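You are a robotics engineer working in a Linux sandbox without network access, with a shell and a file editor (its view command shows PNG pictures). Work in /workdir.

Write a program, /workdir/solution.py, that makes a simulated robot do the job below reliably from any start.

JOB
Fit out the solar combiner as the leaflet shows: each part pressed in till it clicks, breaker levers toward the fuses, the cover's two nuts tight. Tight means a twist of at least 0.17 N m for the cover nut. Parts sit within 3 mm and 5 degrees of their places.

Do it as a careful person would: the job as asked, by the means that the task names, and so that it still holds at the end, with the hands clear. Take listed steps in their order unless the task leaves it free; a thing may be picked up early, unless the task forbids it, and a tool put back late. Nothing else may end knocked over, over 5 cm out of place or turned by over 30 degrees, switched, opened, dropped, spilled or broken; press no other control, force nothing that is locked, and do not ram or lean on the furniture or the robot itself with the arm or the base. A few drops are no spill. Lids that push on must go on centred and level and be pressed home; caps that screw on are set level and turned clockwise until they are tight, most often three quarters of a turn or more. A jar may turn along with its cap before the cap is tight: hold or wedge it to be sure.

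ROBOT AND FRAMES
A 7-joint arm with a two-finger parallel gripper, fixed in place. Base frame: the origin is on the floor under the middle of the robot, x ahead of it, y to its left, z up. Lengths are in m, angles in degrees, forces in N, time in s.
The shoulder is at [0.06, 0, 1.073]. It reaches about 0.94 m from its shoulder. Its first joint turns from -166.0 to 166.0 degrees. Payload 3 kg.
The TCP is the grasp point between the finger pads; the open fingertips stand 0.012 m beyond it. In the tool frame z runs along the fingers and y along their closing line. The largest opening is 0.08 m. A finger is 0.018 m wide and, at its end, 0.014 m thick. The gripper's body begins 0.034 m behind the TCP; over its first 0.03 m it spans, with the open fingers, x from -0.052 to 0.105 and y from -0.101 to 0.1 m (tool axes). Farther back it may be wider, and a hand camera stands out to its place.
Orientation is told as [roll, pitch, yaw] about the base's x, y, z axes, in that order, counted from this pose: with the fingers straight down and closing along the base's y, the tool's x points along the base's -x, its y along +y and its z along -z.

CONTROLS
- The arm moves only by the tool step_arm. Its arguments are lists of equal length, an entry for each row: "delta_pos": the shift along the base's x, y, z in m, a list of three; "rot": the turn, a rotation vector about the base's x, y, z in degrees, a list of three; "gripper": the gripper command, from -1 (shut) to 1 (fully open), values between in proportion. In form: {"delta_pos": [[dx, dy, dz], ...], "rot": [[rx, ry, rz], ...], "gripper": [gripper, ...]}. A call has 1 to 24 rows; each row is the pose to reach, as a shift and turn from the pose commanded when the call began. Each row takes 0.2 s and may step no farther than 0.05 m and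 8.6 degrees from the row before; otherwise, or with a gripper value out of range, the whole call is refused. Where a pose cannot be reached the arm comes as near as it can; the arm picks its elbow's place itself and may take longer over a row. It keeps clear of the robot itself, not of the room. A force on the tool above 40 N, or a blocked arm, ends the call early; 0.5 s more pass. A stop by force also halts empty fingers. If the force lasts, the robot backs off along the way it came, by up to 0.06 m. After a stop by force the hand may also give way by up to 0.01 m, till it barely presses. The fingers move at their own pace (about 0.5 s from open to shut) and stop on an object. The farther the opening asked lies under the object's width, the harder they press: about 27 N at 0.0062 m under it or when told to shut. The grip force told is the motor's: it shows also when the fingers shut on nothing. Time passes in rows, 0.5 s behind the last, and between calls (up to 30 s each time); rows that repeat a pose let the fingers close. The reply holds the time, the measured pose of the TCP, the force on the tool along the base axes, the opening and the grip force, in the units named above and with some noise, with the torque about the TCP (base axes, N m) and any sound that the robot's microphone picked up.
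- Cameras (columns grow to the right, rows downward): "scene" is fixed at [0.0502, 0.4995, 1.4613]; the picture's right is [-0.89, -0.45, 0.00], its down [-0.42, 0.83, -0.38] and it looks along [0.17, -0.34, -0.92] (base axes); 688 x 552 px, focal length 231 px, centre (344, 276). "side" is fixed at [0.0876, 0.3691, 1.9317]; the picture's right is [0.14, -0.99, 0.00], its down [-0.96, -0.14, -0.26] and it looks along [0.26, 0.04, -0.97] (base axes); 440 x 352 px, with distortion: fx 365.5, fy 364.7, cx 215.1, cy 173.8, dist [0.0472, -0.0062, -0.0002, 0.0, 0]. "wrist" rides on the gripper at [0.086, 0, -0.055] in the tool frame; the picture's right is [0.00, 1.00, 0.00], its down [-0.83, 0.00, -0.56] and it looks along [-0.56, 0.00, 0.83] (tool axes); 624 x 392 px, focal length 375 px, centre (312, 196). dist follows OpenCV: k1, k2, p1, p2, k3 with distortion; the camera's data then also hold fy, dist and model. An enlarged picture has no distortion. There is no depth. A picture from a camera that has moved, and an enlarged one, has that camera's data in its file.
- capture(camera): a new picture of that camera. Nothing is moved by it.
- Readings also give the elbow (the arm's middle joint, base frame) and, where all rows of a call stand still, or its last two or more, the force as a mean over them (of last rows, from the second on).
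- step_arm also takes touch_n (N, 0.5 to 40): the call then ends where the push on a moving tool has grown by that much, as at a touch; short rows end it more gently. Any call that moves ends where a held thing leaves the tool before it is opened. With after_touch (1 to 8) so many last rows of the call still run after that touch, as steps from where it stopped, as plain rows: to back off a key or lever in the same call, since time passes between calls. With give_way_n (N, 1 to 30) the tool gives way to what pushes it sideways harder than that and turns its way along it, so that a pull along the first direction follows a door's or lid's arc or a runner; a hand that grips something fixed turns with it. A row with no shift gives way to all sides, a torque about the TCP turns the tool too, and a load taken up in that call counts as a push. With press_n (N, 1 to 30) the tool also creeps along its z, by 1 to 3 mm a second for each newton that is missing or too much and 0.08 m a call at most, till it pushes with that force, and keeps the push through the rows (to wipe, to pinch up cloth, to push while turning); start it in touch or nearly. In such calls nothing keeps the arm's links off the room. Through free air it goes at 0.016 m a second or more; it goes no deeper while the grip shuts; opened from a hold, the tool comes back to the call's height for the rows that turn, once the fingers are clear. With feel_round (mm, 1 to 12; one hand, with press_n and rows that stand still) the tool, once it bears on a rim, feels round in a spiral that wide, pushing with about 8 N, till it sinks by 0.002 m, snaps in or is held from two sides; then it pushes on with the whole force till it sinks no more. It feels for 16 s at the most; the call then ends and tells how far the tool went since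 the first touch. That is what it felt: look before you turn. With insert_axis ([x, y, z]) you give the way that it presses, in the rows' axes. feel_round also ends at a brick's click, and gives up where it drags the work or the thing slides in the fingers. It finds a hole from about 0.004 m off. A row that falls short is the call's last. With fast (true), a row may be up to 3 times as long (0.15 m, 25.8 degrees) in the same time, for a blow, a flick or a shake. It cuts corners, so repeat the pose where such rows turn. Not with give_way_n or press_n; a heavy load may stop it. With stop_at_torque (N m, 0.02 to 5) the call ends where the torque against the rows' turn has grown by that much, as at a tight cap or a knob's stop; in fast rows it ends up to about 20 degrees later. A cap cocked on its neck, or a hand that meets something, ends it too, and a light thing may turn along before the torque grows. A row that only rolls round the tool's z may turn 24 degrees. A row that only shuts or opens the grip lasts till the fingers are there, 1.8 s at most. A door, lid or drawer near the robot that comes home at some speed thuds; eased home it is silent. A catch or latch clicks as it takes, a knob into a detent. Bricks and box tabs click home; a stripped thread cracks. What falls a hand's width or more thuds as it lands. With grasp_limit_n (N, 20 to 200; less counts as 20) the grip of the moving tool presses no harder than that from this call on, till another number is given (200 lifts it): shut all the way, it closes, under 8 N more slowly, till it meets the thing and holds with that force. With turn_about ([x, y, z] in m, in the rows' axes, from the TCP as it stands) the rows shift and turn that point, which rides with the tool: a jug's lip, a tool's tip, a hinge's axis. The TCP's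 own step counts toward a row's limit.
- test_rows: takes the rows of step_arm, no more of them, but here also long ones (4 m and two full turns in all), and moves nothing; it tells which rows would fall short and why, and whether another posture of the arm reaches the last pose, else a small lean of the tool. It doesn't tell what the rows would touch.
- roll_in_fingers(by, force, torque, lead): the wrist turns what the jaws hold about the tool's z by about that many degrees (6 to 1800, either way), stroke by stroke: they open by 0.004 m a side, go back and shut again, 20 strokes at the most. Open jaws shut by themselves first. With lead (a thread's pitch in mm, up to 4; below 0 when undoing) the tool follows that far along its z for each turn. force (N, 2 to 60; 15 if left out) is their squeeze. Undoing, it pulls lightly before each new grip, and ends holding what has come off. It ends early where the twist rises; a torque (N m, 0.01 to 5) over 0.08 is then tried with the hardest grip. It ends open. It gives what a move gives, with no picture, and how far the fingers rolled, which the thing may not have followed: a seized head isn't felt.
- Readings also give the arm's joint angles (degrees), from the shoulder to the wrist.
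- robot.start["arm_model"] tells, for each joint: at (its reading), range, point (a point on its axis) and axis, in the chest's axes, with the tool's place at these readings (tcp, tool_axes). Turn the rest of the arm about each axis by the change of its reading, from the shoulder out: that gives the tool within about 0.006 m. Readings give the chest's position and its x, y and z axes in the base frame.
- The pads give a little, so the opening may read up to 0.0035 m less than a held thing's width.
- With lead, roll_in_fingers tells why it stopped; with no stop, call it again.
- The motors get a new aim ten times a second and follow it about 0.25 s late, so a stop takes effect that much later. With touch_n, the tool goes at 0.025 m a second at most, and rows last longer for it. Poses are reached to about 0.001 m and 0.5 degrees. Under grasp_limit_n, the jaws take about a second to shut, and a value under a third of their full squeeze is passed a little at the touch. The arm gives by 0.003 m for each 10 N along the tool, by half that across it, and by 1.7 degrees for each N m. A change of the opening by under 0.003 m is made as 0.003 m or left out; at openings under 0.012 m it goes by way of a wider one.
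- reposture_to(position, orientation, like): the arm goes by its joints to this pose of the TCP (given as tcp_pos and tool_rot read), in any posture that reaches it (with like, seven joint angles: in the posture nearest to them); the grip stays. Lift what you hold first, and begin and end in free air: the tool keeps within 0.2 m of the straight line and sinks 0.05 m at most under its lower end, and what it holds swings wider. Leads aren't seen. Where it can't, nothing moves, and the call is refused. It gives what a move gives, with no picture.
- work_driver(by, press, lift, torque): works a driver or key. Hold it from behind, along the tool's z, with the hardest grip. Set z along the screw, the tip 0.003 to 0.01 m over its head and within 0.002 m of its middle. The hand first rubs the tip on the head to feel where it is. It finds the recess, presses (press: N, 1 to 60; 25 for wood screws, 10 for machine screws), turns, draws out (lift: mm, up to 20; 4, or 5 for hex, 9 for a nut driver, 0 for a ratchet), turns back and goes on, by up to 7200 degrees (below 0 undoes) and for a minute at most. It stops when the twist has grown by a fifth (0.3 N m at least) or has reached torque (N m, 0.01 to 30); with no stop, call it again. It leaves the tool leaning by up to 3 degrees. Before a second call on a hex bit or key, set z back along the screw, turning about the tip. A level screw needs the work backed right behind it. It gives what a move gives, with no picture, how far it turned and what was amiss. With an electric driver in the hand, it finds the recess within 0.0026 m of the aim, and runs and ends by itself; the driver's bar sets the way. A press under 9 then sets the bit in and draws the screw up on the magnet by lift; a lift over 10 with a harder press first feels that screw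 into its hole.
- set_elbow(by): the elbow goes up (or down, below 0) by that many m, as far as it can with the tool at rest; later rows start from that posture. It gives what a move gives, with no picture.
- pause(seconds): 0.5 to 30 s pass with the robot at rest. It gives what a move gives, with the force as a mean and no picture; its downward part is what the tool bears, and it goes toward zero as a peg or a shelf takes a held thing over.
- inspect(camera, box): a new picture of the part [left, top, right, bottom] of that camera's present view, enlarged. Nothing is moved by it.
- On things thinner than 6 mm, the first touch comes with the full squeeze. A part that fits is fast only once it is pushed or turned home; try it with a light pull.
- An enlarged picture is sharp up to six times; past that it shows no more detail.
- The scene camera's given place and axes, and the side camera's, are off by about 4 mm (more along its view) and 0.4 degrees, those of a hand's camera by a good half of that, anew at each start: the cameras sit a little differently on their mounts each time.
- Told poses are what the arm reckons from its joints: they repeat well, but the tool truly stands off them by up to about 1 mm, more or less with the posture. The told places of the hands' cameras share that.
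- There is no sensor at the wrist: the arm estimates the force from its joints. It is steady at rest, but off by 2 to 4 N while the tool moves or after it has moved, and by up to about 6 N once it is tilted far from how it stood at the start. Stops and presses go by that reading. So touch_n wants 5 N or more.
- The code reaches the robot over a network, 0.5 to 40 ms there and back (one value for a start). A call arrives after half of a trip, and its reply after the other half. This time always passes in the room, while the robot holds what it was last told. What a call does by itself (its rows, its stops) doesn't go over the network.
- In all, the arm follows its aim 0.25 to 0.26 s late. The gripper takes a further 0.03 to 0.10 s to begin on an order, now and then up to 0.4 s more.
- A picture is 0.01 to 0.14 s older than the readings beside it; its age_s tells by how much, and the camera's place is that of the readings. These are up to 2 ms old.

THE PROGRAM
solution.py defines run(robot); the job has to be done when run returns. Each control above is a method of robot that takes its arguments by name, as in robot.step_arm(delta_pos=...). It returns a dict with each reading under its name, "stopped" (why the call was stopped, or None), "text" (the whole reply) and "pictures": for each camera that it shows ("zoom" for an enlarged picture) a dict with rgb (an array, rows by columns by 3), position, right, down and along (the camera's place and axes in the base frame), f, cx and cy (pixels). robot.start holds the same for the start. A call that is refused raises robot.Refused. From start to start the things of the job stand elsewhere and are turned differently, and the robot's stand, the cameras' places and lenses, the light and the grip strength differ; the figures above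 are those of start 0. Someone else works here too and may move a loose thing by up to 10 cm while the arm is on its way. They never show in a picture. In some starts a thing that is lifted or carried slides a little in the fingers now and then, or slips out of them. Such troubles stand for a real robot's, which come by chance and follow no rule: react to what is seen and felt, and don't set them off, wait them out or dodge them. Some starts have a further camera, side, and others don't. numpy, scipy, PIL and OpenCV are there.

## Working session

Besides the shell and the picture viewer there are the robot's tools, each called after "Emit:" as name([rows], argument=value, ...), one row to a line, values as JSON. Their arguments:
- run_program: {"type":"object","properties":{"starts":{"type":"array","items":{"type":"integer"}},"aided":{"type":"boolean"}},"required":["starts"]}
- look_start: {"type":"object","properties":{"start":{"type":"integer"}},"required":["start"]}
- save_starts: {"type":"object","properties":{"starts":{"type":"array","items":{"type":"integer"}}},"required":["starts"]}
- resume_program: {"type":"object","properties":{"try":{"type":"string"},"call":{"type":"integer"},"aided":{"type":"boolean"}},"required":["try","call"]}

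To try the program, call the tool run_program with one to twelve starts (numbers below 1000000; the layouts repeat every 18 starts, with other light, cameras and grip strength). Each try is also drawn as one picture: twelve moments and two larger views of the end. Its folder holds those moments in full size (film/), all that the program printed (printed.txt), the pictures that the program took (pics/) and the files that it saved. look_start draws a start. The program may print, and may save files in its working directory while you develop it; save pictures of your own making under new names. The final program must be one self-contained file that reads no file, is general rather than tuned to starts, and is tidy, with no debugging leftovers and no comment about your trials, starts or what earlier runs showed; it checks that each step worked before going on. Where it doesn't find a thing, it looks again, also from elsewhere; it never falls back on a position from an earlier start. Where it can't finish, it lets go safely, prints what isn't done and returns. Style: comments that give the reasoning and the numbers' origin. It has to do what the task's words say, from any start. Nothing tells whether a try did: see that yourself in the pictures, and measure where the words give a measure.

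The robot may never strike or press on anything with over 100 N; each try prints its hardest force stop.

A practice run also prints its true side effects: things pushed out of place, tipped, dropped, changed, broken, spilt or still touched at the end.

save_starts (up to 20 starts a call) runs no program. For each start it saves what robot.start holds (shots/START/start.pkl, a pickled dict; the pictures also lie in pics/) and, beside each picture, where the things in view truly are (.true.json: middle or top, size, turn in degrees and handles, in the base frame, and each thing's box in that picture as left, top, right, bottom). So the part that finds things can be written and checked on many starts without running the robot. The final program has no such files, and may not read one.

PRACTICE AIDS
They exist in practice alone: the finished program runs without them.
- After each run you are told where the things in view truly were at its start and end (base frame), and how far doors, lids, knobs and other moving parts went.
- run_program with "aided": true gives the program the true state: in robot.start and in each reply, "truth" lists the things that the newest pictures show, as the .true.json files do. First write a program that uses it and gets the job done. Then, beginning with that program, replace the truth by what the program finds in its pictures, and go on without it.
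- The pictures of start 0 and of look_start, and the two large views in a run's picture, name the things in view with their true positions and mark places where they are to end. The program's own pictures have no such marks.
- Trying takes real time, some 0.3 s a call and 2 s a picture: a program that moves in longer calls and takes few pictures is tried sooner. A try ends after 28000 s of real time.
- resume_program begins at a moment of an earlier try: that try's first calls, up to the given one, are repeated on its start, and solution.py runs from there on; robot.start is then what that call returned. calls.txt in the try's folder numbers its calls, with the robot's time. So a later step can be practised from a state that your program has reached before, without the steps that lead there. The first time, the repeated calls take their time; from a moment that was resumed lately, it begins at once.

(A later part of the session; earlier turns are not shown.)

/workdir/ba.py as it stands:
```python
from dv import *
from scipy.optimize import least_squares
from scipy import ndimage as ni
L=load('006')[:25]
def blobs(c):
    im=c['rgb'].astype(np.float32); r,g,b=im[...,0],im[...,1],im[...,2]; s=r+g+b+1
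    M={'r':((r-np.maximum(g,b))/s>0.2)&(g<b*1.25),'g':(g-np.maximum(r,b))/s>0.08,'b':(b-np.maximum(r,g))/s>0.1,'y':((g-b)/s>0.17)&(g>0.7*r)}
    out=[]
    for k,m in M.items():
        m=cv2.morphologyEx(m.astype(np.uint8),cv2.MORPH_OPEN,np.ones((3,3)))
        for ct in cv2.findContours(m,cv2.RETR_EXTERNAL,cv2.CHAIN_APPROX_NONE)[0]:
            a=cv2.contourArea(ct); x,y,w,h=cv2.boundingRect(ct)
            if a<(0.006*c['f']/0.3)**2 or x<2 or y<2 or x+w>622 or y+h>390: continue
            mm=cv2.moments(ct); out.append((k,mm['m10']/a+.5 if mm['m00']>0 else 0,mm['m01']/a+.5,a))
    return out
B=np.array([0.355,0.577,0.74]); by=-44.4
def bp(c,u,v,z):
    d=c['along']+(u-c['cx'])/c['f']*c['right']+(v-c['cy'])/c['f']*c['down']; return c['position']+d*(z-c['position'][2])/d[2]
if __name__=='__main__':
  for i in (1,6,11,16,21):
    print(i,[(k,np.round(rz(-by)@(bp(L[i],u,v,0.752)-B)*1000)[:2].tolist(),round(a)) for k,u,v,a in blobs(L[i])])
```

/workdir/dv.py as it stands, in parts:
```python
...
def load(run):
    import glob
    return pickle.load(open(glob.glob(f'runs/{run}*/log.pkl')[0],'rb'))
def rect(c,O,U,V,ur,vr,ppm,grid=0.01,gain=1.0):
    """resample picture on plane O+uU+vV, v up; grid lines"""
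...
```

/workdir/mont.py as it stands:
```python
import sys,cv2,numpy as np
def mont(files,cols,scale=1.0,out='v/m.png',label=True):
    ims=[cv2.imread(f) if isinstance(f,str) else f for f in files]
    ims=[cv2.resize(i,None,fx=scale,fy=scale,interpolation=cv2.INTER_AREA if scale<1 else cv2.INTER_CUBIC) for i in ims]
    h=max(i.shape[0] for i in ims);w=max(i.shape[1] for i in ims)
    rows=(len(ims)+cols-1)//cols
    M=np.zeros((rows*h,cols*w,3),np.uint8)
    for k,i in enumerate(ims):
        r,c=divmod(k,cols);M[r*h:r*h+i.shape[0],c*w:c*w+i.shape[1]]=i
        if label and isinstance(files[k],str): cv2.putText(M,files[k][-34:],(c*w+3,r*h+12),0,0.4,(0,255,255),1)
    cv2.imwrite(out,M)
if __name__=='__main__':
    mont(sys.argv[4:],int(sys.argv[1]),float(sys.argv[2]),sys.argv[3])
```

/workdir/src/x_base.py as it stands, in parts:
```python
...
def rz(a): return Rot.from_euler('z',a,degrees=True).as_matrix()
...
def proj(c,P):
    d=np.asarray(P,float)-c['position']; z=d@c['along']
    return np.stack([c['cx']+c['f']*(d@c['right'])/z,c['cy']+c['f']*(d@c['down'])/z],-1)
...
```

```bash
cd /workdir; cat > ba2.py <<'E'
from ba import *
def fix(c,h):
    A=np.c_[c['right'],c['down'],c['along']]; u,s,vt=np.linalg.svd(A); A=u@vt
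    d=dict(c); d['position']=c['position']+A@h[:3]; A=A@Rot.from_rotvec(h[3:6]).as_matrix(); d['right'],d['down'],d['along']=A.T; return d
names='fp fy fw fh fz  px pp py pw ph pz  cy1 cy2 cw ch cz  bx bp by1 by2'.split()
g0=np.array([33,-52,12,25,12, -46,22,9,16,10,12, 29,54,6,8,12, 40,22,27,54])/1000.
def rects(g):
    G=dict(zip(names,g)); out=[]
    for k in range(4): out.append(((k-1.5)*G['fp'],G['fy'],G['fw'],G['fh'],G['fz']))
    for k in range(3):
        out.append((G['px']+(k-1)*G['pp'],G['py'],G['pw'],G['ph'],G['pz']))
        for y in ('cy1','cy2'): out.append((G['px']+(k-1)*G['pp'],G[y],G['cw'],G['ch'],G['cz']))
        for y in ('by1','by2'): out.append((G['bx']+(k-1)*G['bp'],G[y],G['cw'],G['ch'],G['cz']))
    return out
def pts(g):
    P=[];T=[]
    t=np.linspace(-.35,.35,5)
    for x,y,w,h,z in rects(g):
        for s in (-1,1):
            for a in t: P.append((x+a*w,y+s*h/2,z));T.append((-s,0,0)); P.append((x+s*w/2,y+a*h,z)); T.append((0,s,0))
    return np.array(P),np.array(T,float)
def world(q):
    P,T=pts(q[9:]); R=rz(q[2]); return P@R.T+[q[0],q[1],0.74],T@R.T
def meas(c,P,T,r):
    u=proj(c,P); t=proj(c,P+T*1e-3)-u; t/=np.linalg.norm(t,axis=1)[:,None]; n=np.c_[-t[:,1],t[:,0]]
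    s=np.arange(-r,r+.01,.25); q=(u[:,None]+s[None,:,None]*n[:,None]-.5).astype(np.float32)
    im=cv2.GaussianBlur(c['rgb'].astype(np.float32),(0,0),0.8)
    v=cv2.remap(im,q[...,0],q[...,1],cv2.INTER_CUBIC); v=v.max(-1)
    g=-(v[:,4:]-v[:,:-4]); k=g.argmax(1); gm=g.max(1)
    w=np.clip(g-0.5*gm[:,None],0,None)*(np.abs(np.arange(g.shape[1])[None]-k[:,None])<8)
    off=(w*s[2:-2]).sum(1)/(w.sum(1)+1e-9)
    ok=(gm>12)&(k>1)&(k<g.shape[1]-2)&(u>r+2).all(1)&(u<[622-r,390-r]).all(1)
    return u+off[:,None]*n,n,ok
if __name__=='__main__':
    q=np.r_[B[:2]+(rz(by)@[0.003,0,0])[:2],by,np.zeros(6),g0]
    # coarse from blobs
    obs=[]
    for i in (1,6,11,16,21):
        for k,u,v,a in blobs(L[i]):
            p=(rz(-by)@(bp(L[i],u,v,0.752)-B))[:2]; C=np.array(rects(g0))[[0,1,2,3,4,9,14]]; j=np.linalg.norm(C[:,:2]-p,axis=1).argmin()
            if k=='byybrgr'[j]: obs.append((i,[0,1,2,3,4,9,14][j],u,v))
    def res0(q):
        C=np.array(rects(q[9:]))[:,[0,1,4]]@rz(q[2]).T+[q[0],q[1],.74]
        return np.r_[np.concatenate([proj(fix(L[i],q[3:9]),C[j])-[u,v] for i,j,u,v in obs]),q[3:6]/.003,q[6:9]/.004,(q[9:]-g0)/0.005]
    q=least_squares(res0,q,x_scale=np.r_[1e-3,1e-3,.1,np.ones(6+len(g0))*1e-3],loss='soft_l1').x
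    print(np.round(q[:9],4),dict(zip(names,np.round(q[9:]*1000,2).tolist())))
    q[9+names.index('cz')]=q[9+names.index('pz')]
    for r in (0.004,0.003,0.002,0.001,0.0007):
        P,T=world(q); M=[meas(fix(c,q[3:9]),P,T,max(2.5,r*c['f']/.3)) if c['f']>500 else None for c in L]
        def res(q):
            P,_=world(q); o=[]
            for c,m in zip(L,M):
                if m: o.append((((proj(fix(c,q[3:9]),P)-m[0])*m[1]).sum(1)*300/c['f'])[m[2]])
            return np.concatenate(o)
        s=least_squares(res,q,x_scale=np.r_[1e-3,1e-3,.1,np.ones(6+len(g0))*1e-3],loss='cauchy',f_scale=r*200); q=s.x
        print(r,len(s.fun),np.median(np.abs(s.fun)))
    print(np.round(q[:9],5),dict(zip(names,np.round(q[9:]*1000,2).tolist())))
    pickle.dump(q,open('q12.pkl','wb'))
    P,_=world(q)
    for i,(c,m) in enumerate(zip(L,M)):
        if m:
            e=(((proj(fix(c,q[3:9]),P)-m[0])*m[1]).sum(1)*300/c['f']); ok=m[2]&(abs(e)<.5); print(i,np.round(np.linalg.lstsq(m[1][ok],e[ok])[0],2),end='; ')
E
python3 ba2.py
```

```text
[ 3.57100e-01  5.75200e-01 -4.49058e+01 -1.50000e-03 -1.60000e-03
 -5.00000e-04 -3.00000e-04  4.50000e-03  1.60000e-03] {'fp': 32.16, 'fy': -51.52, 'fw': 12.0, 'fh': 25.0, 'fz': 17.14, 'px': -45.64, 'pp': 21.57, 'py': 8.52, 'pw': 16.0, 'ph': 10.0, 'pz': 17.64, 'cy1': 29.0, 'cy2': 54.0, 'cw': 6.0, 'ch': 8.0, 'cz': 12.0, 'bx': 40.0, 'bp': 22.0, 'by1': 27.0, 'by2': 54.0}
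0.004 2884 0.222111904652737
0.003 2814 0.18746071125928365
0.002 2837 0.14469305765071683
0.001 2555 0.09171285101075984
0.0007 2529 0.07167463458281903
[ 2.800000e-04  2.092600e-01 -4.422998e+01 -2.420000e-03 -1.420000e-03
  1.058000e-02 -6.500000e-04  8.230000e-03 -7.230000e-03] {'fp': 30.89, 'fy': 461.66, 'fw': 11.89, 'fh': 23.43, 'fz': 17.86, 'px': -44.05, 'pp': 20.77, 'py': 519.65, 'pw': 15.71, 'ph': 9.91, 'pz': 17.46, 'cy1': 538.03, 'cy2': 563.16, 'cw': 6.02, 'ch': 7.98, 'cz': 17.25, 'bx': 36.89, 'bp': 21.35, 'by1': 95.91, 'by2': 515.44}
1 [0.32 0.06]; 2 [ 0.41 -0.03]; 3 [0.35 0.04]; 4 [0.34 0.07]; 6 [-0.02  0.03]; 7 [-0.01  0.04]; 8 [0.01 0.02]; 9 [0.04 0.05]; 11 [-0.04 -0.04]; 12 [-0.04 -0.08]; 13 [0. 0.]; 14 [ 0.02 -0.1 ]; 16 [ 0.03 -0.04]; 17 [0.03 0.01]; 18 [0.03 0.02]; 19 [ 0.06 -0.01]; 21 [-0.42 -0.77]; 22 [-0.24  0.49]; 23 [0. 0.]; 24 [-0.3  -0.14]; 
```

```bash
cd /workdir; cat > ba3.py <<'E'
from ba2 import *
g0=np.array([32,-51.5,12,24,17, -45.5,21.5,8.5,16,10,17, 27,52,6,8,17, 38,21.5,27,52])/1000.
ng=len(g0)
def cam(q,i): return fix(fix(L[i],q[3:9]),q[9+ng+6*(i//5):])
if __name__=='__main__':
    q=np.r_[0.3571,0.5752,-44.9,-.0015,-.0016,-.0005,-.0003,.0045,.0016,g0,np.zeros(30)]
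    for r in (0.004,0.003,0.002,0.001,0.0007,0.0007):
        P,T=world(q[:9+ng]); M=[meas(cam(q,i),P,T,max(2.5,r*c['f']/.3)) if c['f']>500 else None for i,c in enumerate(L)]
        def res(q,pr=True):
            P,_=world(q[:9+ng]); o=[]
            for i,(c,m) in enumerate(zip(L,M)):
                if m:
                    e=(((proj(cam(q,i),P)-m[0])*m[1]).sum(1)*300/c['f'])[m[2]]/(r*200)
                    o.append(np.sign(e)*np.sqrt(np.log1p(e*e)))
            V=q[9+ng:].reshape(5,6)
            if not pr: return np.concatenate(o)
            return np.r_[np.concatenate(o),q[3:6]/.0025,q[6:9]/.004,(V[:,:3]/.0005).ravel(),(V[:,3:]/.001).ravel(),(q[9:9+ng]-g0)/.005,(q[10]-g0[1])/1e-5]
        s=least_squares(res,q,x_scale=np.r_[1e-3,1e-3,.1,np.ones(len(q)-3)*1e-3],max_nfev=15); q=s.x
        print(r,len(s.fun),np.median(np.abs(s.fun))*r*200)
    np.set_printoptions(suppress=True)
    print(np.round(q[:9],5),dict(zip(names,np.round(q[9:]*1000,2).tolist())));print(np.round(q[9+ng:].reshape(5,6)*1000,2))
    pickle.dump((q,[cam(q,i) for i in range(25)]),open('q12.pkl','wb'))
E
python3 ba3.py
```

```text
0.004 2854 0.06299462195626812
0.003 2885 0.05353964899336886
0.002 2929 0.049418053327482454
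0.001 2891 0.044832330388434476
0.0007 2898 0.04196129943768387
0.0007 2901 0.04235356660555534
[  0.35704   0.57535 -45.07459   0.00011  -0.00174  -0.00157  -0.00038
  -0.00045   0.00471] {'fp': 32.23, 'fy': -51.5, 'fw': 12.37, 'fh': 24.42, 'fz': 17.39, 'px': -45.82, 'pp': 21.65, 'py': 8.91, 'pw': 16.37, 'ph': 10.31, 'pz': 17.25, 'cy1': 28.05, 'cy2': 54.22, 'cw': 6.28, 'ch': 8.32, 'cz': 17.07, 'bx': 38.47, 'bp': 22.07, 'by1': 27.01, 'by2': 51.99}
[[ 0.2   0.3   0.09 -0.59  0.08  0.99]
 [-0.29  0.24  0.02 -0.45  0.1   2.08]
 [-0.04 -0.21 -0.09 -0.43 -0.07  0.39]
 [ 0.39  0.12  0.49 -0.16 -0.51 -0.36]
 [-0.28 -0.49 -0.57  1.61  0.37 -2.8 ]]
```

```bash
cd /workdir; cat > ba3.py <<'E'
from ba2 import *
g0=np.array([32,-51.5,12,24,17, -45.5,21.5,8.5,16,10,17, 28,54,6,8,17, 38,21.5,28,54])/1000.
ng=len(g0)
def cam(q,i): return fix(fix(L[i],q[3:9]),q[9+ng+6*(i//5):])
if __name__=='__main__':
    q=np.r_[0.3571,0.5752,-44.9,-.0015,-.0016,-.0005,-.0003,.0045,.0016,g0,np.zeros(30)]
    for r in (0.004,0.004,0.003,0.003,0.002,0.002,0.001,0.001,0.0007,0.0007,0.0007):
        P,T=world(q[:9+ng]); M=[meas(cam(q,i),P,T,max(2.5,r*c['f']/.3)) if c['f']>500 else None for i,c in enumerate(L)]
        def res(q):
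            P,_=world(q[:9+ng]); o=[]
            for i,(c,m) in enumerate(zip(L,M)):
                if m: o.append((((proj(cam(q,i),P)-m[0])*m[1]).sum(1)*300/c['f'])[m[2]])
            return np.concatenate(o)
        def pri(q):
            V=q[9+ng:].reshape(5,6)
            return np.r_[q[3:6]/.0025,q[6:9]/.004,(V[:,:3]/.0004).ravel(),(V[:,3:]/.001).ravel(),(q[9:9+ng]-g0)/.005,(q[10]-g0[1])/1e-5]
        for it in range(3):
            e=res(q); w=1/np.sqrt(1+(e/(r*200))**2)/(r*300); f=lambda q:np.r_[res(q)*w,pri(q)]; f0=f(q)
            J=np.array([(f(q+1e-6*d)-f0)/1e-6 for d in np.eye(len(q))]).T; q=q-np.linalg.lstsq(J,f0)[0]
        print(r,len(e),np.median(np.abs(e)))
    np.set_printoptions(suppress=True)
    print(np.round(q[:9],5),dict(zip(names,np.round(q[9:]*1000,2).tolist())));print(np.round(q[9+ng:].reshape(5,6)*1000,2))
    pickle.dump((q,[cam(q,i) for i in range(25)]),open('q12.pkl','wb'))
E
python3 ba3.py | tail -9
```

```text
0.0007 2839 0.04409435332502538
0.0007 2840 0.04442203283735828
[  0.35724   0.57543 -45.00103  -0.00005  -0.00161  -0.00076  -0.00049
   0.        0.00352] {'fp': 32.1, 'fy': -51.5, 'fw': 12.33, 'fh': 24.32, 'fz': 17.79, 'px': -45.64, 'pp': 21.56, 'py': 8.67, 'pw': 16.31, 'ph': 10.27, 'pz': 17.65, 'cy1': 27.74, 'cy2': 53.81, 'cw': 6.25, 'ch': 8.28, 'cz': 17.48, 'bx': 38.3, 'bp': 21.98, 'by1': 28.0, 'by2': 54.0}
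[[ 0.13  0.23  0.06 -0.53  0.05  0.91]
 [-0.24  0.26  0.03 -0.64 -0.25  1.8 ]
 [-0.02 -0.17 -0.13 -0.04 -0.07  0.32]
 [ 0.34  0.13  0.5  -0.15  0.04 -0.25]
 [-0.21 -0.49 -0.48  1.33  0.23 -2.55]]
```

```bash
cd /workdir; cat > rv.py <<'E'
from dv import *
q,C=pickle.load(open('q12.pkl','rb')); RB=rz(q[2]); OB=np.array([q[0],q[1],0.74])
def top(i,z,ur,vr,ppm,grid=0.005): return rect(C[i],OB+[0,0,z],RB[:,0],RB[:,1],ur,vr,ppm,grid,1.5)
def front(i,y,ur,vr,ppm,grid=0.005): return rect(C[i],OB+RB[:,1]*y,RB[:,0],[0,0,1],ur,vr,ppm,grid,1.5)
def side(i,x,ur,vr,ppm,grid=0.005): return rect(C[i],OB+RB[:,0]*x,RB[:,1],[0,0,1],ur,vr,ppm,grid,1.5)
def ray(i,u,v):
    c=C[i]; d=c['along']+(u+.5-c['cx'])/c['f']*c['right']+(v+.5-c['cy'])/c['f']*c['down']; return RB.T@(c['position']-OB),RB.T@d/np.linalg.norm(d)
def tri(*obs):
    A=np.zeros((3,3));b=np.zeros(3)
    for o in obs:
        p,d=ray(*o); M=np.eye(3)-np.outer(d,d); A+=M;b+=M@p
    X=np.linalg.solve(A,b); return np.round(X*1000,1),[round(1000*np.linalg.norm(np.cross(X-ray(*o)[0],ray(*o)[1])),1) for o in obs]
E
python3 - <<'E'
from rv import *
for i in (0,5,10,15,20): print(np.round(RB.T@(C[i]['position']-OB),3))
# clicks from the montage: rim corners of the plug pockets
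print('plug pocket rim front-left',tri((2,1098-624,135),(7,1107-624,555-392),(12,1012-624,887-784)))
print('plug pocket rim rear-left',tri((2,1089-624,341),(7,1079-624,714-392),(12,786-624,887-784)))
print('plug pocket rim rear-right',tri((2,806-624,340),(7,807-624,712-392),(12,807-624,1132-784)))
print('brk rim front right',tri((3,1386-1248,39),(8,1373-1248,475-392)))
print('brk rim front left',tri((3,1686-1248,39),(8,1685-1248,475-392)))
print('brk rim rear left',tri((3,1686-1248,387),(8,1692-1248,746-392)))
print('brk rim rear right',tri((3,1395-1248,386),(8,1423-1248,746-392)))
mont([top(1,0.0175,(-.12,.12),(-.095,.095),3800,0.01),top(16,0.0175,(-.12,.12),(-.095,.095),3800,0.01),C[11]['rgb'][...,::-1].copy(),C[6]['rgb'][...,::-1].copy()],2)
E
```

```text
[-0.003 -0.05   0.317]
[-0.001 -0.171  0.268]
[0.122 0.001 0.295]
[-0.003  0.124  0.293]
[-0.124  0.007  0.295]
plug pocket rim front-left (array([-70.7,  26.5,  -8.7]), [np.float64(16.2), np.float64(21.7), np.float64(35.5)])
plug pocket rim rear-left (array([-73.3,  84.9, -15.4]), [np.float64(15.7), np.float64(22.1), np.float64(34.3)])
plug pocket rim rear-right (array([-17.8,  40.5,  79.1]), [np.float64(7.6), np.float64(19.6), np.float64(19.9)])
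brk rim front right (array([78.1,  0.7, 28.4]), [np.float64(0.1), np.float64(0.1)])
brk rim front left (array([12.5,  0.5, 28.2]), [np.float64(0.1), np.float64(0.1)])
brk rim rear left (array([12.8, 81.6, 27.9]), [np.float64(0.0), np.float64(0.0)])
brk rim rear right (array([78.6, 81.2, 28.6]), [np.float64(0.8), np.float64(0.8)])
```

View /workdir/v/m.png

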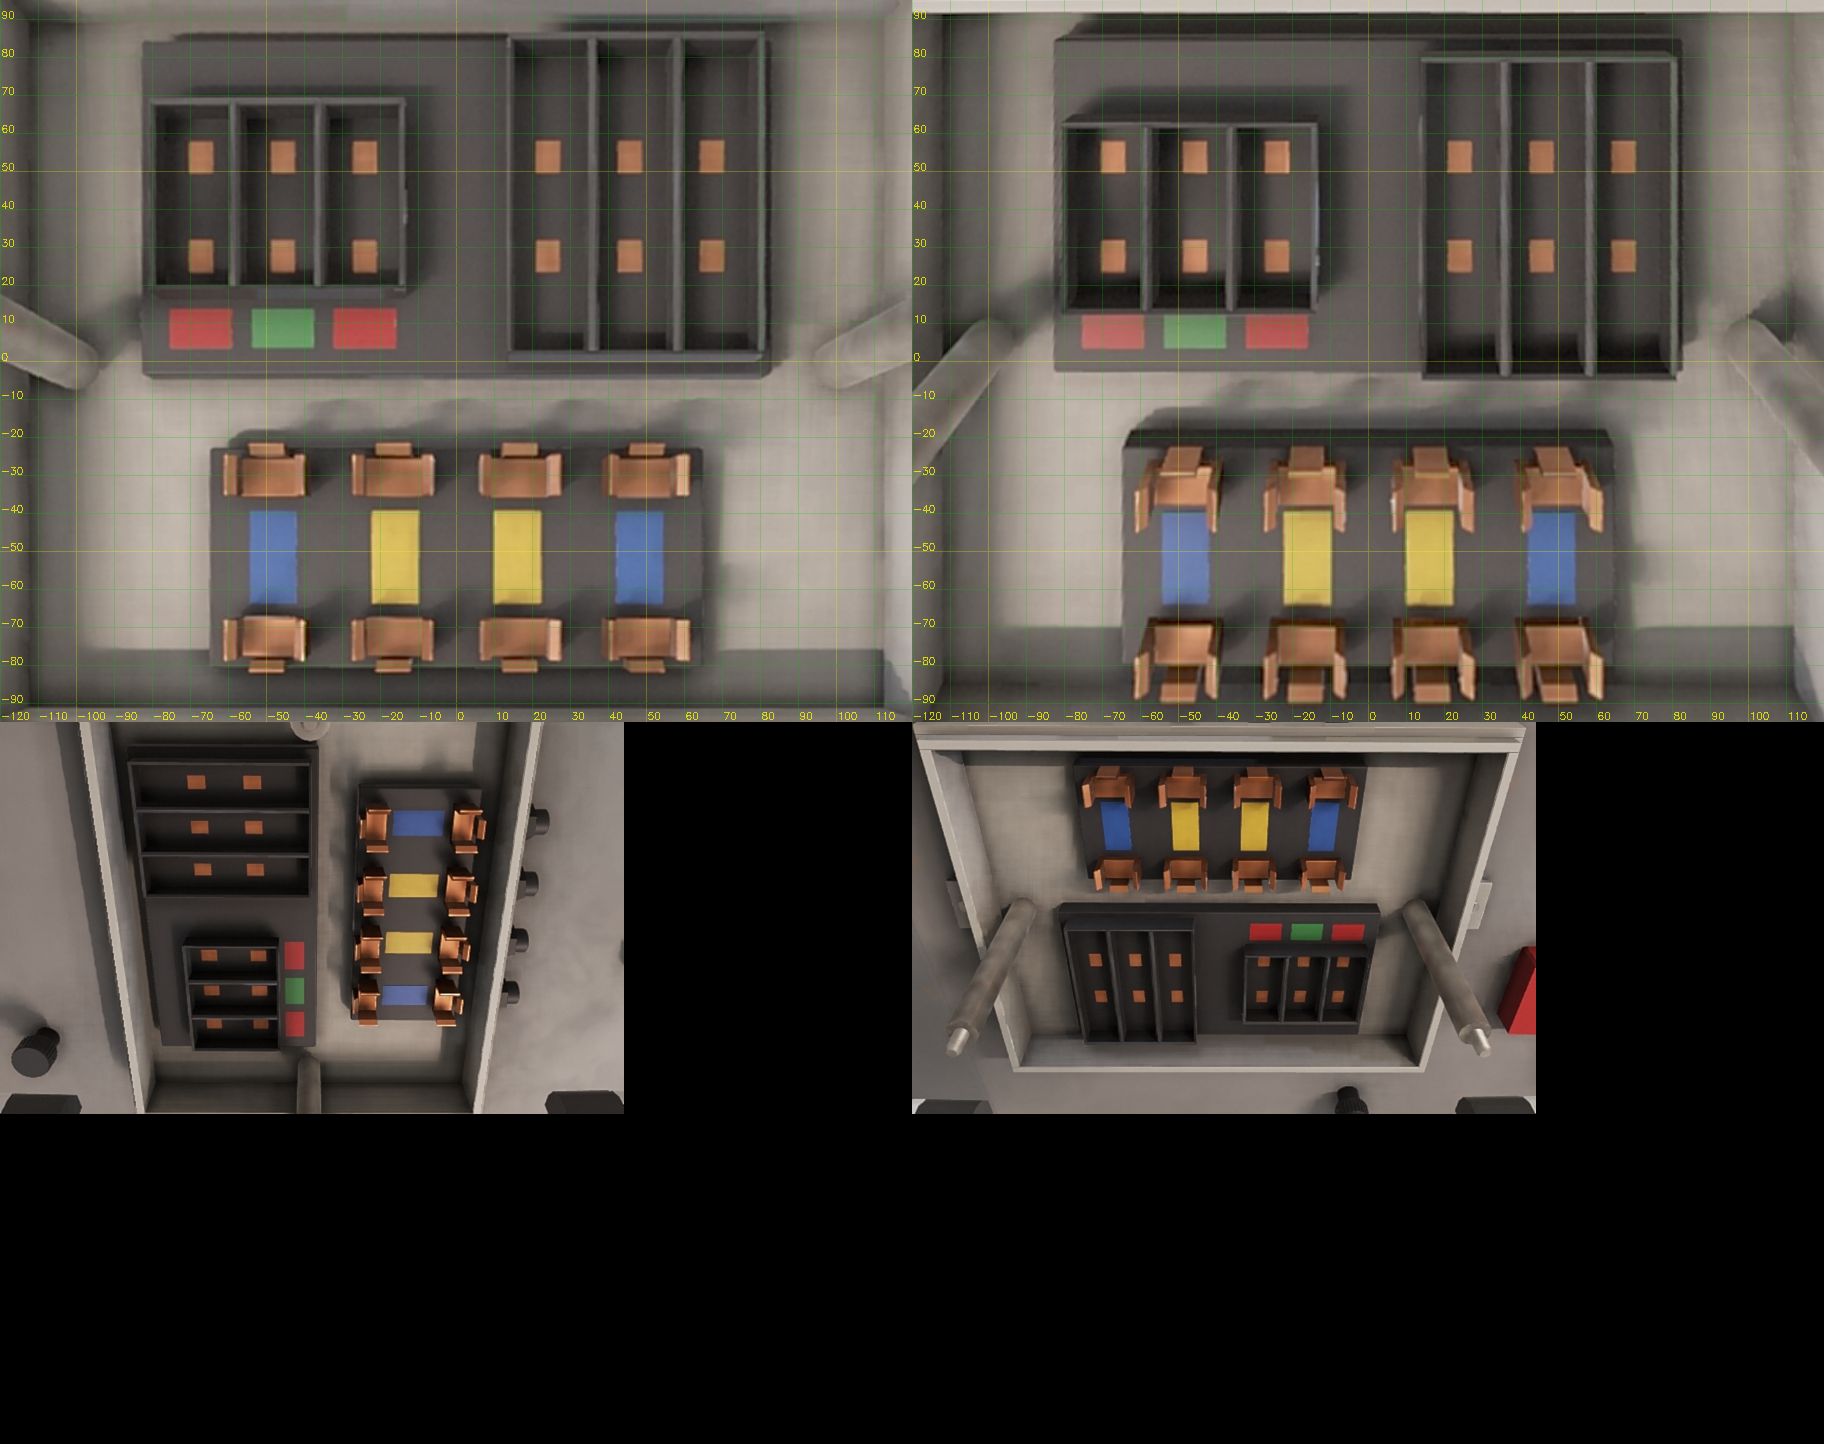

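```bash
cd /workdir; sed -i 's/^g0=.*/g0=np.array([32,-52,12,24,17, -45.5,21.5,8,16,10,17, 27,53,6,8,17, 45.5,21.5,27,53])\/1000./' ba3.py; sed -i 's/(q\[9:9+ng\]-g0)\/.005/(q[9:9+ng]-g0)\/np.array([1e-6 if n in ("fp","pp","bp","px","bx") else .005 for n in names])/' ba3.py; python3 ba3.py | tail -7
python3 - <<'E'
from rv import *
from ba2 import fix
L=load('006')
for i in range(25,41): C.append(fix(L[i],q[3:9]))
mont([front(5,0,(-.14,.14),(0,.12),3300,0.01),front(15,0,(-.14,.14),(0,.12),3300,0.01),top(0,0.03,(-.14,.14),(-.12,.12),3300,0.01),top(15,0.03,(-.14,.14),(-.12,.12),3300,0.01)],2,out='v/a.png')
a=cv2.imread('v/a.png'); h=a.shape[0]//2; cv2.imwrite('v/m.png',np.vstack([a[:400],a[h:]]))
E
```

```text
[  0.3576    0.57602 -44.92338  -0.00034  -0.0013   -0.00006   0.0002
   0.00106   0.00238] {'fp': 32.0, 'fy': -52.0, 'fw': 12.29, 'fh': 24.24, 'fz': 18.09, 'px': -45.5, 'pp': 21.5, 'py': 7.97, 'pw': 16.25, 'ph': 10.24, 'pz': 17.94, 'cy1': 26.98, 'cy2': 52.96, 'cw': 6.24, 'ch': 8.26, 'cz': 17.76, 'bx': 45.5, 'bp': 21.5, 'by1': 26.99, 'by2': 53.01}
[[ 0.06  0.22  0.14 -0.35  0.7   0.87]
 [-0.24  0.31  0.09 -0.62  0.14  2.13]
 [ 0.07 -0.22 -0.07 -0.71 -0.45  0.41]
 [ 0.31  0.17  0.39 -0.04 -0.46 -0.26]
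 [-0.22 -0.52 -0.54  1.72  0.14 -2.99]]
```

View /workdir/v/m.png

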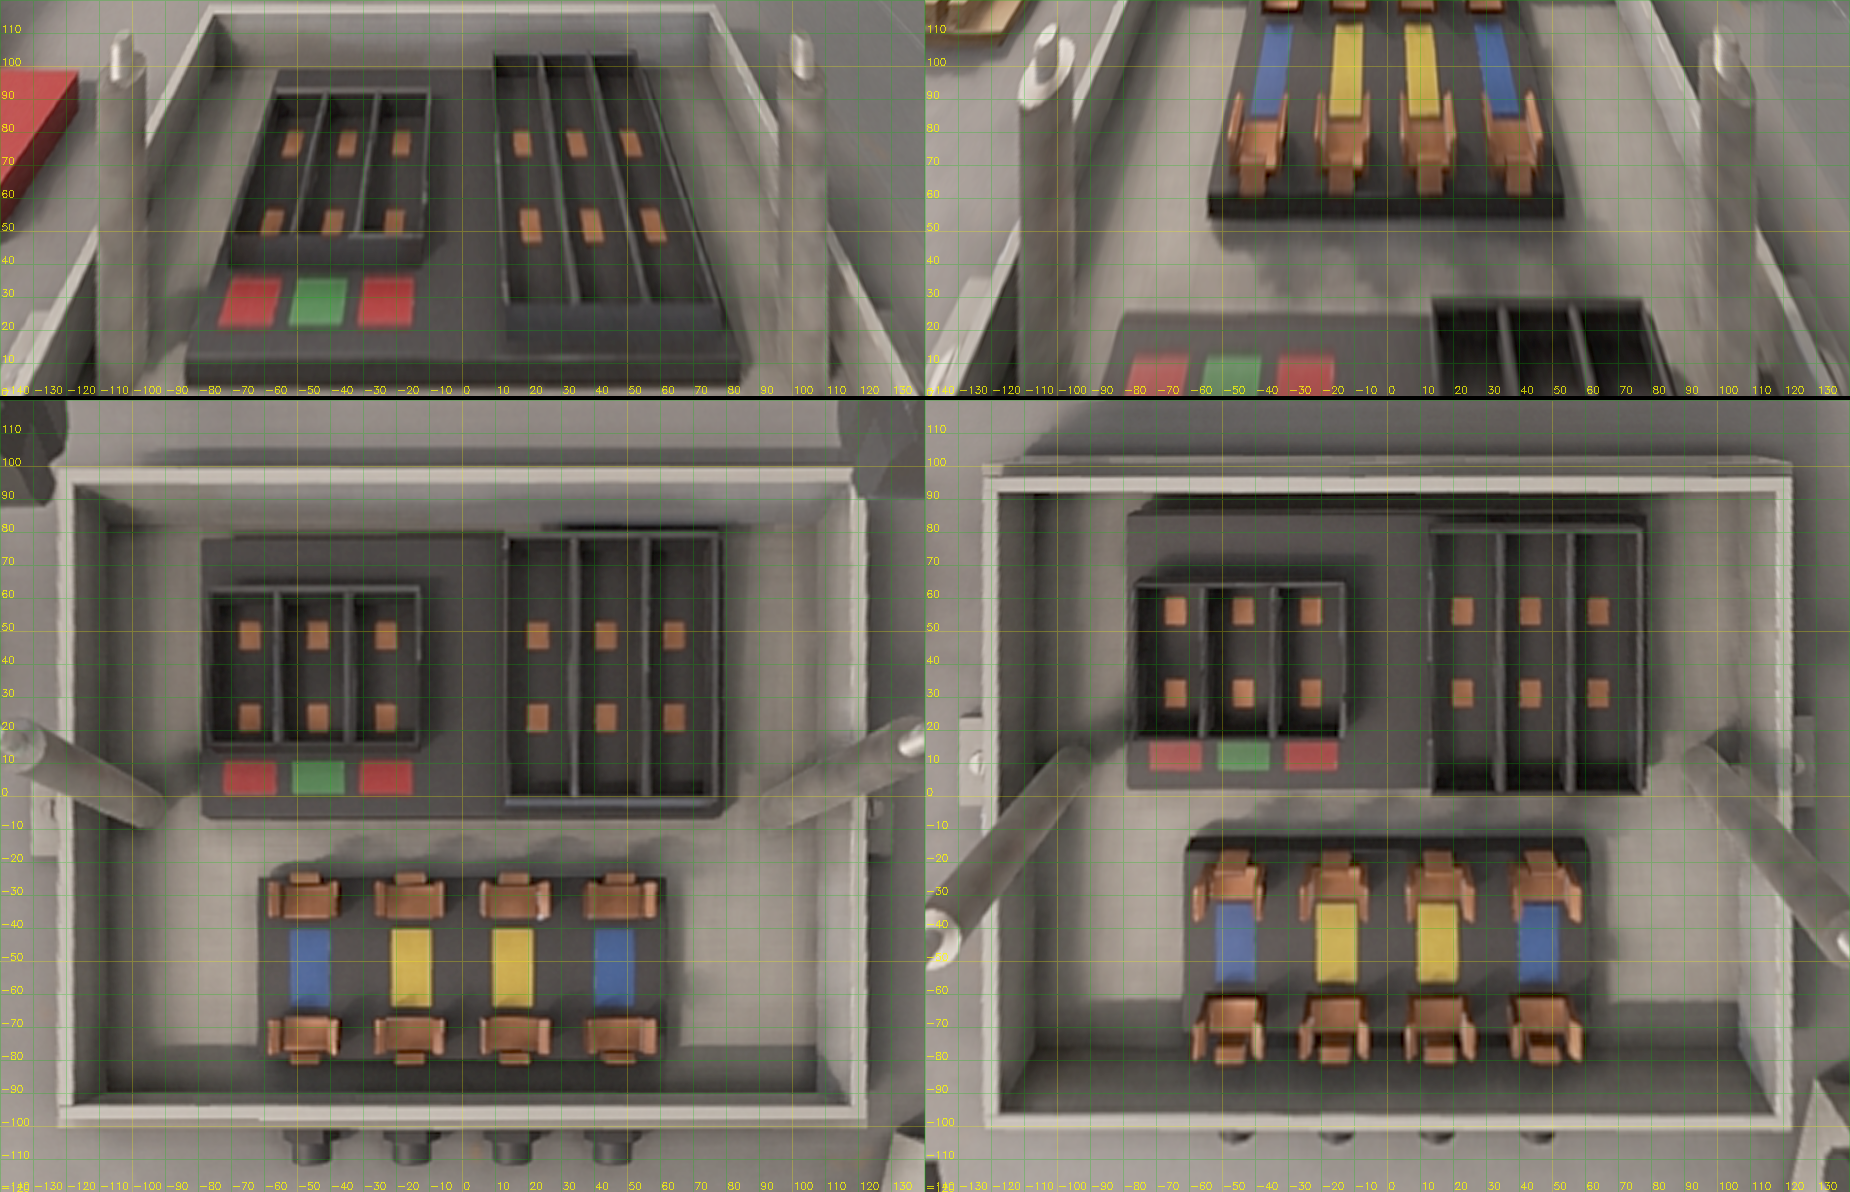

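```bash
cd /workdir; python3 - <<'E'
from rv import *
from ba2 import fix
L=load('006')
for i in range(25,41): C.append(fix(L[i],q[3:9]))
def R_(i,O,yaw,plane,off,ur,vr,ppm,grid=0.005):
    R=rz(yaw); O=np.array([O[0],O[1],0.74]); a,b,n={'xy':(0,1,2),'yz':(1,2,0),'xz':(0,2,1)}[plane]
    print(i,np.round(R.T@(C[i]['position']-O),3))
    return rect(C[i],O+R[:,n]*off,R[:,a],R[:,b],ur,vr,ppm,grid,1.5)
b=(0.355,0.371);c=(0.193,0.448)
ims=[R_(31,b,-57,'yz',-0.009,(-.045,.045),(-.005,.08),6500),
R_(31,b,-57,'xy',0.068,(-.045,.045),(-.042,.043),6500),
R_(34,b,-57,'xy',0.050,(-.045,.045),(-.042,.043),6500),
R_(30,c,-87,'xy',0.012,(-.045,.045),(-.042,.043),6500),
R_(28,c,-87,'xy',0.012,(-.045,.045),(-.042,.043),6500),
R_(30,c,-87,'xy',0.006,(-.045,.045),(-.042,.043),6500)]
mont(ims,3)
E
```

```text
31 [-0.166 -0.029  0.209]
31 [-0.166 -0.029  0.209]
34 [-0.029  0.166  0.209]
30 [-0.048  0.132  0.149]
28 [-0.098 -0.165  0.176]
30 [-0.048  0.132  0.149]
```

View /workdir/v/m.png

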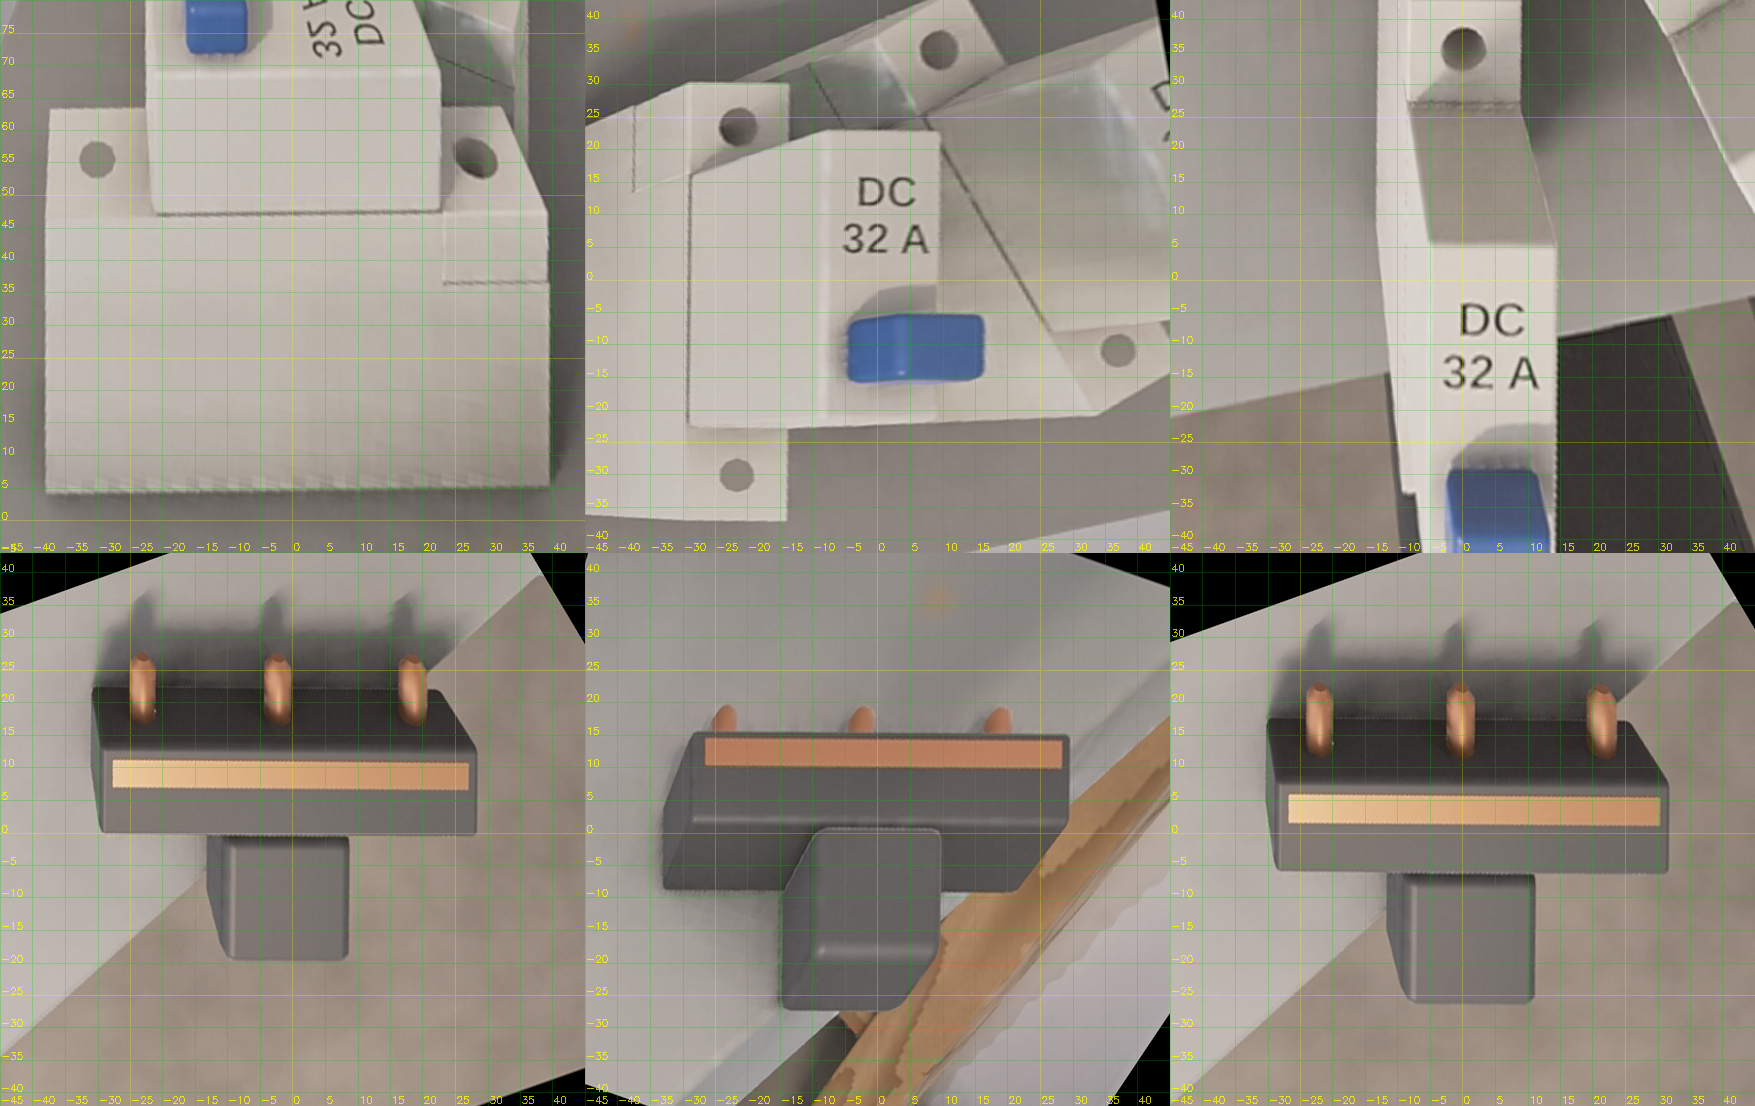

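```bash
cd /workdir
cat > src/a_head.py <<'E'
"""Fits out the solar combiner in the leaflet's order.

Surge plugs (red, green, red), breakers, comb bar, fuses (blue, yellow, yellow,
blue), fuse guard, clear cover, cover nuts.

Everything is located by fitting edge models to the hand camera's pictures. Just
before a part goes in, part and box are measured in one picture, so the errors of
the camera and of the arm cancel and a slide in the fingers is allowed for.

Poses are 4 x 4 matrices. Lengths are in m (shapes are given in mm), angles in degrees.
"""
import itertools
import re

import cv2
import numpy as np
from scipy.spatial import ConvexHull
from scipy.spatial.transform import Rotation

MM = 0.001
UP = np.array([0.0, 0.0, 1.0])
TABLE_Z = 0.740  # height of the bench top


class Trouble(Exception):
    """A step did not work out; the message says what was seen or felt."""


# ---------------------------------------------------------------- poses

def pose(position=(0, 0, 0), axes=np.eye(3)):
    out = np.eye(4)
    out[:3, :3], out[:3, 3] = axes, position
    return out


def shift(x=0.0, y=0.0, z=0.0):
    return pose((x, y, z))


def turn(axis, degrees):
    i, j = {'x': (1, 2), 'y': (2, 0), 'z': (0, 1)}[axis]
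    out, c, s = np.eye(4), np.cos(np.radians(degrees)), np.sin(np.radians(degrees))
    out[i, i], out[i, j], out[j, i], out[j, j] = c, -s, s, c
    return out


def twist(v):
    """Pose from a shift (m) and a rotation vector (rad)."""
    return pose(v[:3], Rotation.from_rotvec(v[3:6]).as_matrix())


def inverse(p):
    return pose(-p[:3, :3].T @ p[:3, 3], p[:3, :3].T)


def apply(p, points):
    return np.asarray(points, float) @ p[:3, :3].T + p[:3, 3]


def heading(v):
    return float(np.degrees(np.arctan2(v[1], v[0])))


def wrap(degrees, period=360.0):
    return (degrees + period / 2) % period - period / 2


def turn_between(a, b):
    """Rotation vector (degrees, base axes) that takes pose a to pose b."""
    return Rotation.from_matrix(b[:3, :3] @ a[:3, :3].T).as_rotvec(degrees=True)


def apart(a, b):
    """Distance and angle between two poses."""
    return float(np.linalg.norm(a[:3, 3] - b[:3, 3])), float(np.linalg.norm(turn_between(a, b)))


def raised(p, by):
    return shift(z=by) @ p


def at_height(p, z):
    return raised(p, z - p[2, 3])


FINGERS_DOWN = turn('y', 180)


def tool_pose(position, yaw, lean=0.0):
    """Fingers down. A lean above 0 lifts the camera's side, about the closing line."""
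    return pose(position) @ turn('z', yaw) @ turn('y', lean) @ FINGERS_DOWN


def tool_yaw(p):
    return heading(p[:3, 1]) - 90
E
cat > src/b_kin.py <<'E'


# ---------------------------------------------------------------- kinematics

class Chain:
    """The arm's joints as robot.start tells them; used to plan what can be reached."""

    def __init__(self, start):
        model = start['arm_model']
        chest = pose(start['chest position'], np.array(start['chest axes']).T)
        self.zero = np.array(model['at'], float)
        self.low, self.high = np.array(model['range'], float).T
        self.points = apply(chest, model['point'])
        self.axes = np.array(model['axis']) @ chest[:3, :3].T
        self.axes /= np.linalg.norm(self.axes, axis=1)[:, None]
        self.tool = chest @ pose(model['tcp'], Rotation.from_matrix(np.array(model['tool_axes']).T).as_matrix())
        self.shoulder = self.points[0]
        self.skew = np.array([np.cross(np.eye(3), a) for a in self.axes])

    def forward(self, joints):
        """The tool's pose, and a point on and the axis of each joint."""
        angle = np.radians(joints - self.zero)[:, None, None]
        turns = np.eye(3) + np.sin(angle) * self.skew + (1 - np.cos(angle)) * (self.skew @ self.skew)
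        axes, position = np.eye(3), np.zeros(3)
        points, lines = np.empty((7, 3)), np.empty((7, 3))
        for k in range(7):
            points[k], lines[k] = axes @ self.points[k] + position, axes @ self.axes[k]
            axes = axes @ turns[k]
            position = points[k] - axes @ self.points[k]
        return pose(position, axes) @ self.tool, points, lines

    def bearing(self, p):
        return heading(p[:3, 3] - self.shoulder)

    def solve(self, goal, spare=6.0):
        """Joint angles for a pose, elbow up and `spare` degrees inside each limit, or None."""
        bearing = self.bearing(goal)
        roll = wrap(bearing - tool_yaw(goal) + 45) - 45  # the last joint's range is centred on -45
        joints = np.array([bearing, 25, 0, 100, 0, 55, roll], float)
        low, high = self.low + spare, self.high - spare
        low[3] = 36.0  # the elbow is straight at 27 degrees
        for _ in range(40):
            now, points, lines = self.forward(joints)
            miss = np.r_[goal[:3, 3] - now[:3, 3], 0.3 * np.radians(turn_between(now, goal))]
            if np.linalg.norm(miss) < 3e-4:
                return joints
            jacobian = np.r_[np.cross(lines, now[:3, 3] - points).T, 0.3 * lines.T]
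            jacobian[:, 2] *= 0.3  # swing the elbow sideways only where that is needed
            step = jacobian.T @ np.linalg.solve(jacobian @ jacobian.T + 2e-4 * np.eye(6), miss)
            step[2] *= 0.3
            step = np.degrees(step)
            joints = np.clip(joints + step * min(1.0, 25 / np.abs(step).max()), low, high)
        return None
E
cat > truth.py <<'E'
import json,glob,pickle
def truth(s):
    T={}
    for f in glob.glob(f'shots/{s}/pics/*.true.json'):
        for t in json.load(open(f))['things']: T[(t['name'],tuple(t['centre']))]=t
    return [t for k,t in sorted(T.items())]
def start(s): return pickle.load(open(f'shots/{s}/start.pkl','rb'))
E
cat src/a_head.py src/b_kin.py > lib.py; python3 - <<'E'
from lib import *; from truth import *
import time
ch=Chain(start(0))
t=time.time()
for z in (0.752,0.785,0.83,0.9,0.95):
  o=[]
  for lean in (0,-10,-20,-30,-40,-50):
    b=[]
    for yaw in (0,90,180):
        # lean radially outward whatever the yaw
        r=0.7
        while ch.solve(shift(0.06+r,0,z)@turn('y',lean)@turn('z',yaw)@FINGERS_DOWN) is not None: r+=0.005
        b.append(round(r-0.005,3))
    o.append((lean,b[0] if max(b)-min(b)<0.006 else b))
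  print(z,o)
print(time.time()-t)
for s in range(18):
    print(s,[(t['name'],round(float(np.hypot(t['centre'][0]-.06,t['centre'][1])),3),round(wrap(t['yaw']-heading(np.array(t['centre'])-[.06,0,0]),180))) for t in truth(s) if np.hypot(t['centre'][0]-.06,t['centre'][1])>0.76 and t['name'] not in('leaflet','fuse board')])
E
```

```text
0.752 [(0, 0.795), (-10, 0.825), (-20, 0.85), (-30, 0.87), (-40, 0.88), (-50, 0.695)]
0.785 [(0, 0.8), (-10, 0.83), (-20, 0.86), (-30, 0.88), (-40, 0.89), (-50, 0.695)]
0.83 [(0, 0.8), (-10, 0.835), (-20, 0.865), (-30, 0.885), (-40, 0.9), (-50, 0.695)]
0.9 [(0, 0.8), (-10, 0.835), (-20, 0.87), (-30, 0.895), (-40, 0.91), (-50, 0.92)]
0.95 [(0, 0.8), (-10, 0.835), (-20, 0.865), (-30, 0.895), (-40, 0.915), (-50, 0.93)]
2.2976481914520264
0 [('fuse guard', 0.784, 42)]
1 [('cover nut', 0.812, 69), ('fuse guard', 0.808, -51)]
2 []
3 [('green surge plug', 0.76, -55)]
4 [('clear cover', 0.826, 18), ('fuse guard', 0.891, -17), ('green surge plug', 0.776, -37), ('red surge plug', 0.865, 22)]
5 [('fuse guard', 0.774, -8)]
6 []
7 [('red surge plug', 0.846, -55)]
8 [('fuse guard', 0.822, 23), ('red surge plug', 0.781, -5)]
9 [('cover nut', 0.833, -77), ('fuse guard', 0.774, 69)]
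10 [('clear cover', 0.811, 22), ('comb bar', 0.762, 79), ('cover nut', 0.782, 36), ('fuse guard', 0.821, 80), ('red surge plug', 0.832, 22)]
11 [('fuse guard', 0.847, 18), ('green surge plug', 0.826, 33)]
12 [('blue string fuse', 0.773, 42), ('cover nut', 0.807, 54), ('cover nut', 0.825, 66), ('fuse guard', 0.863, 60), ('red surge plug', 0.778, -31)]
13 [('comb bar', 0.776, 9), ('cover nut', 0.812, -43), ('fuse guard', 0.788, -15), ('red surge plug', 0.774, 51)]
14 [('cover nut', 0.788, -49), ('green surge plug', 0.841, 1)]
15 [('blue string fuse', 0.782, 29), ('fuse guard', 0.874, -47)]
16 [('green surge plug', 0.762, 79)]
17 [('red surge plug', 0.766, -29)]
```

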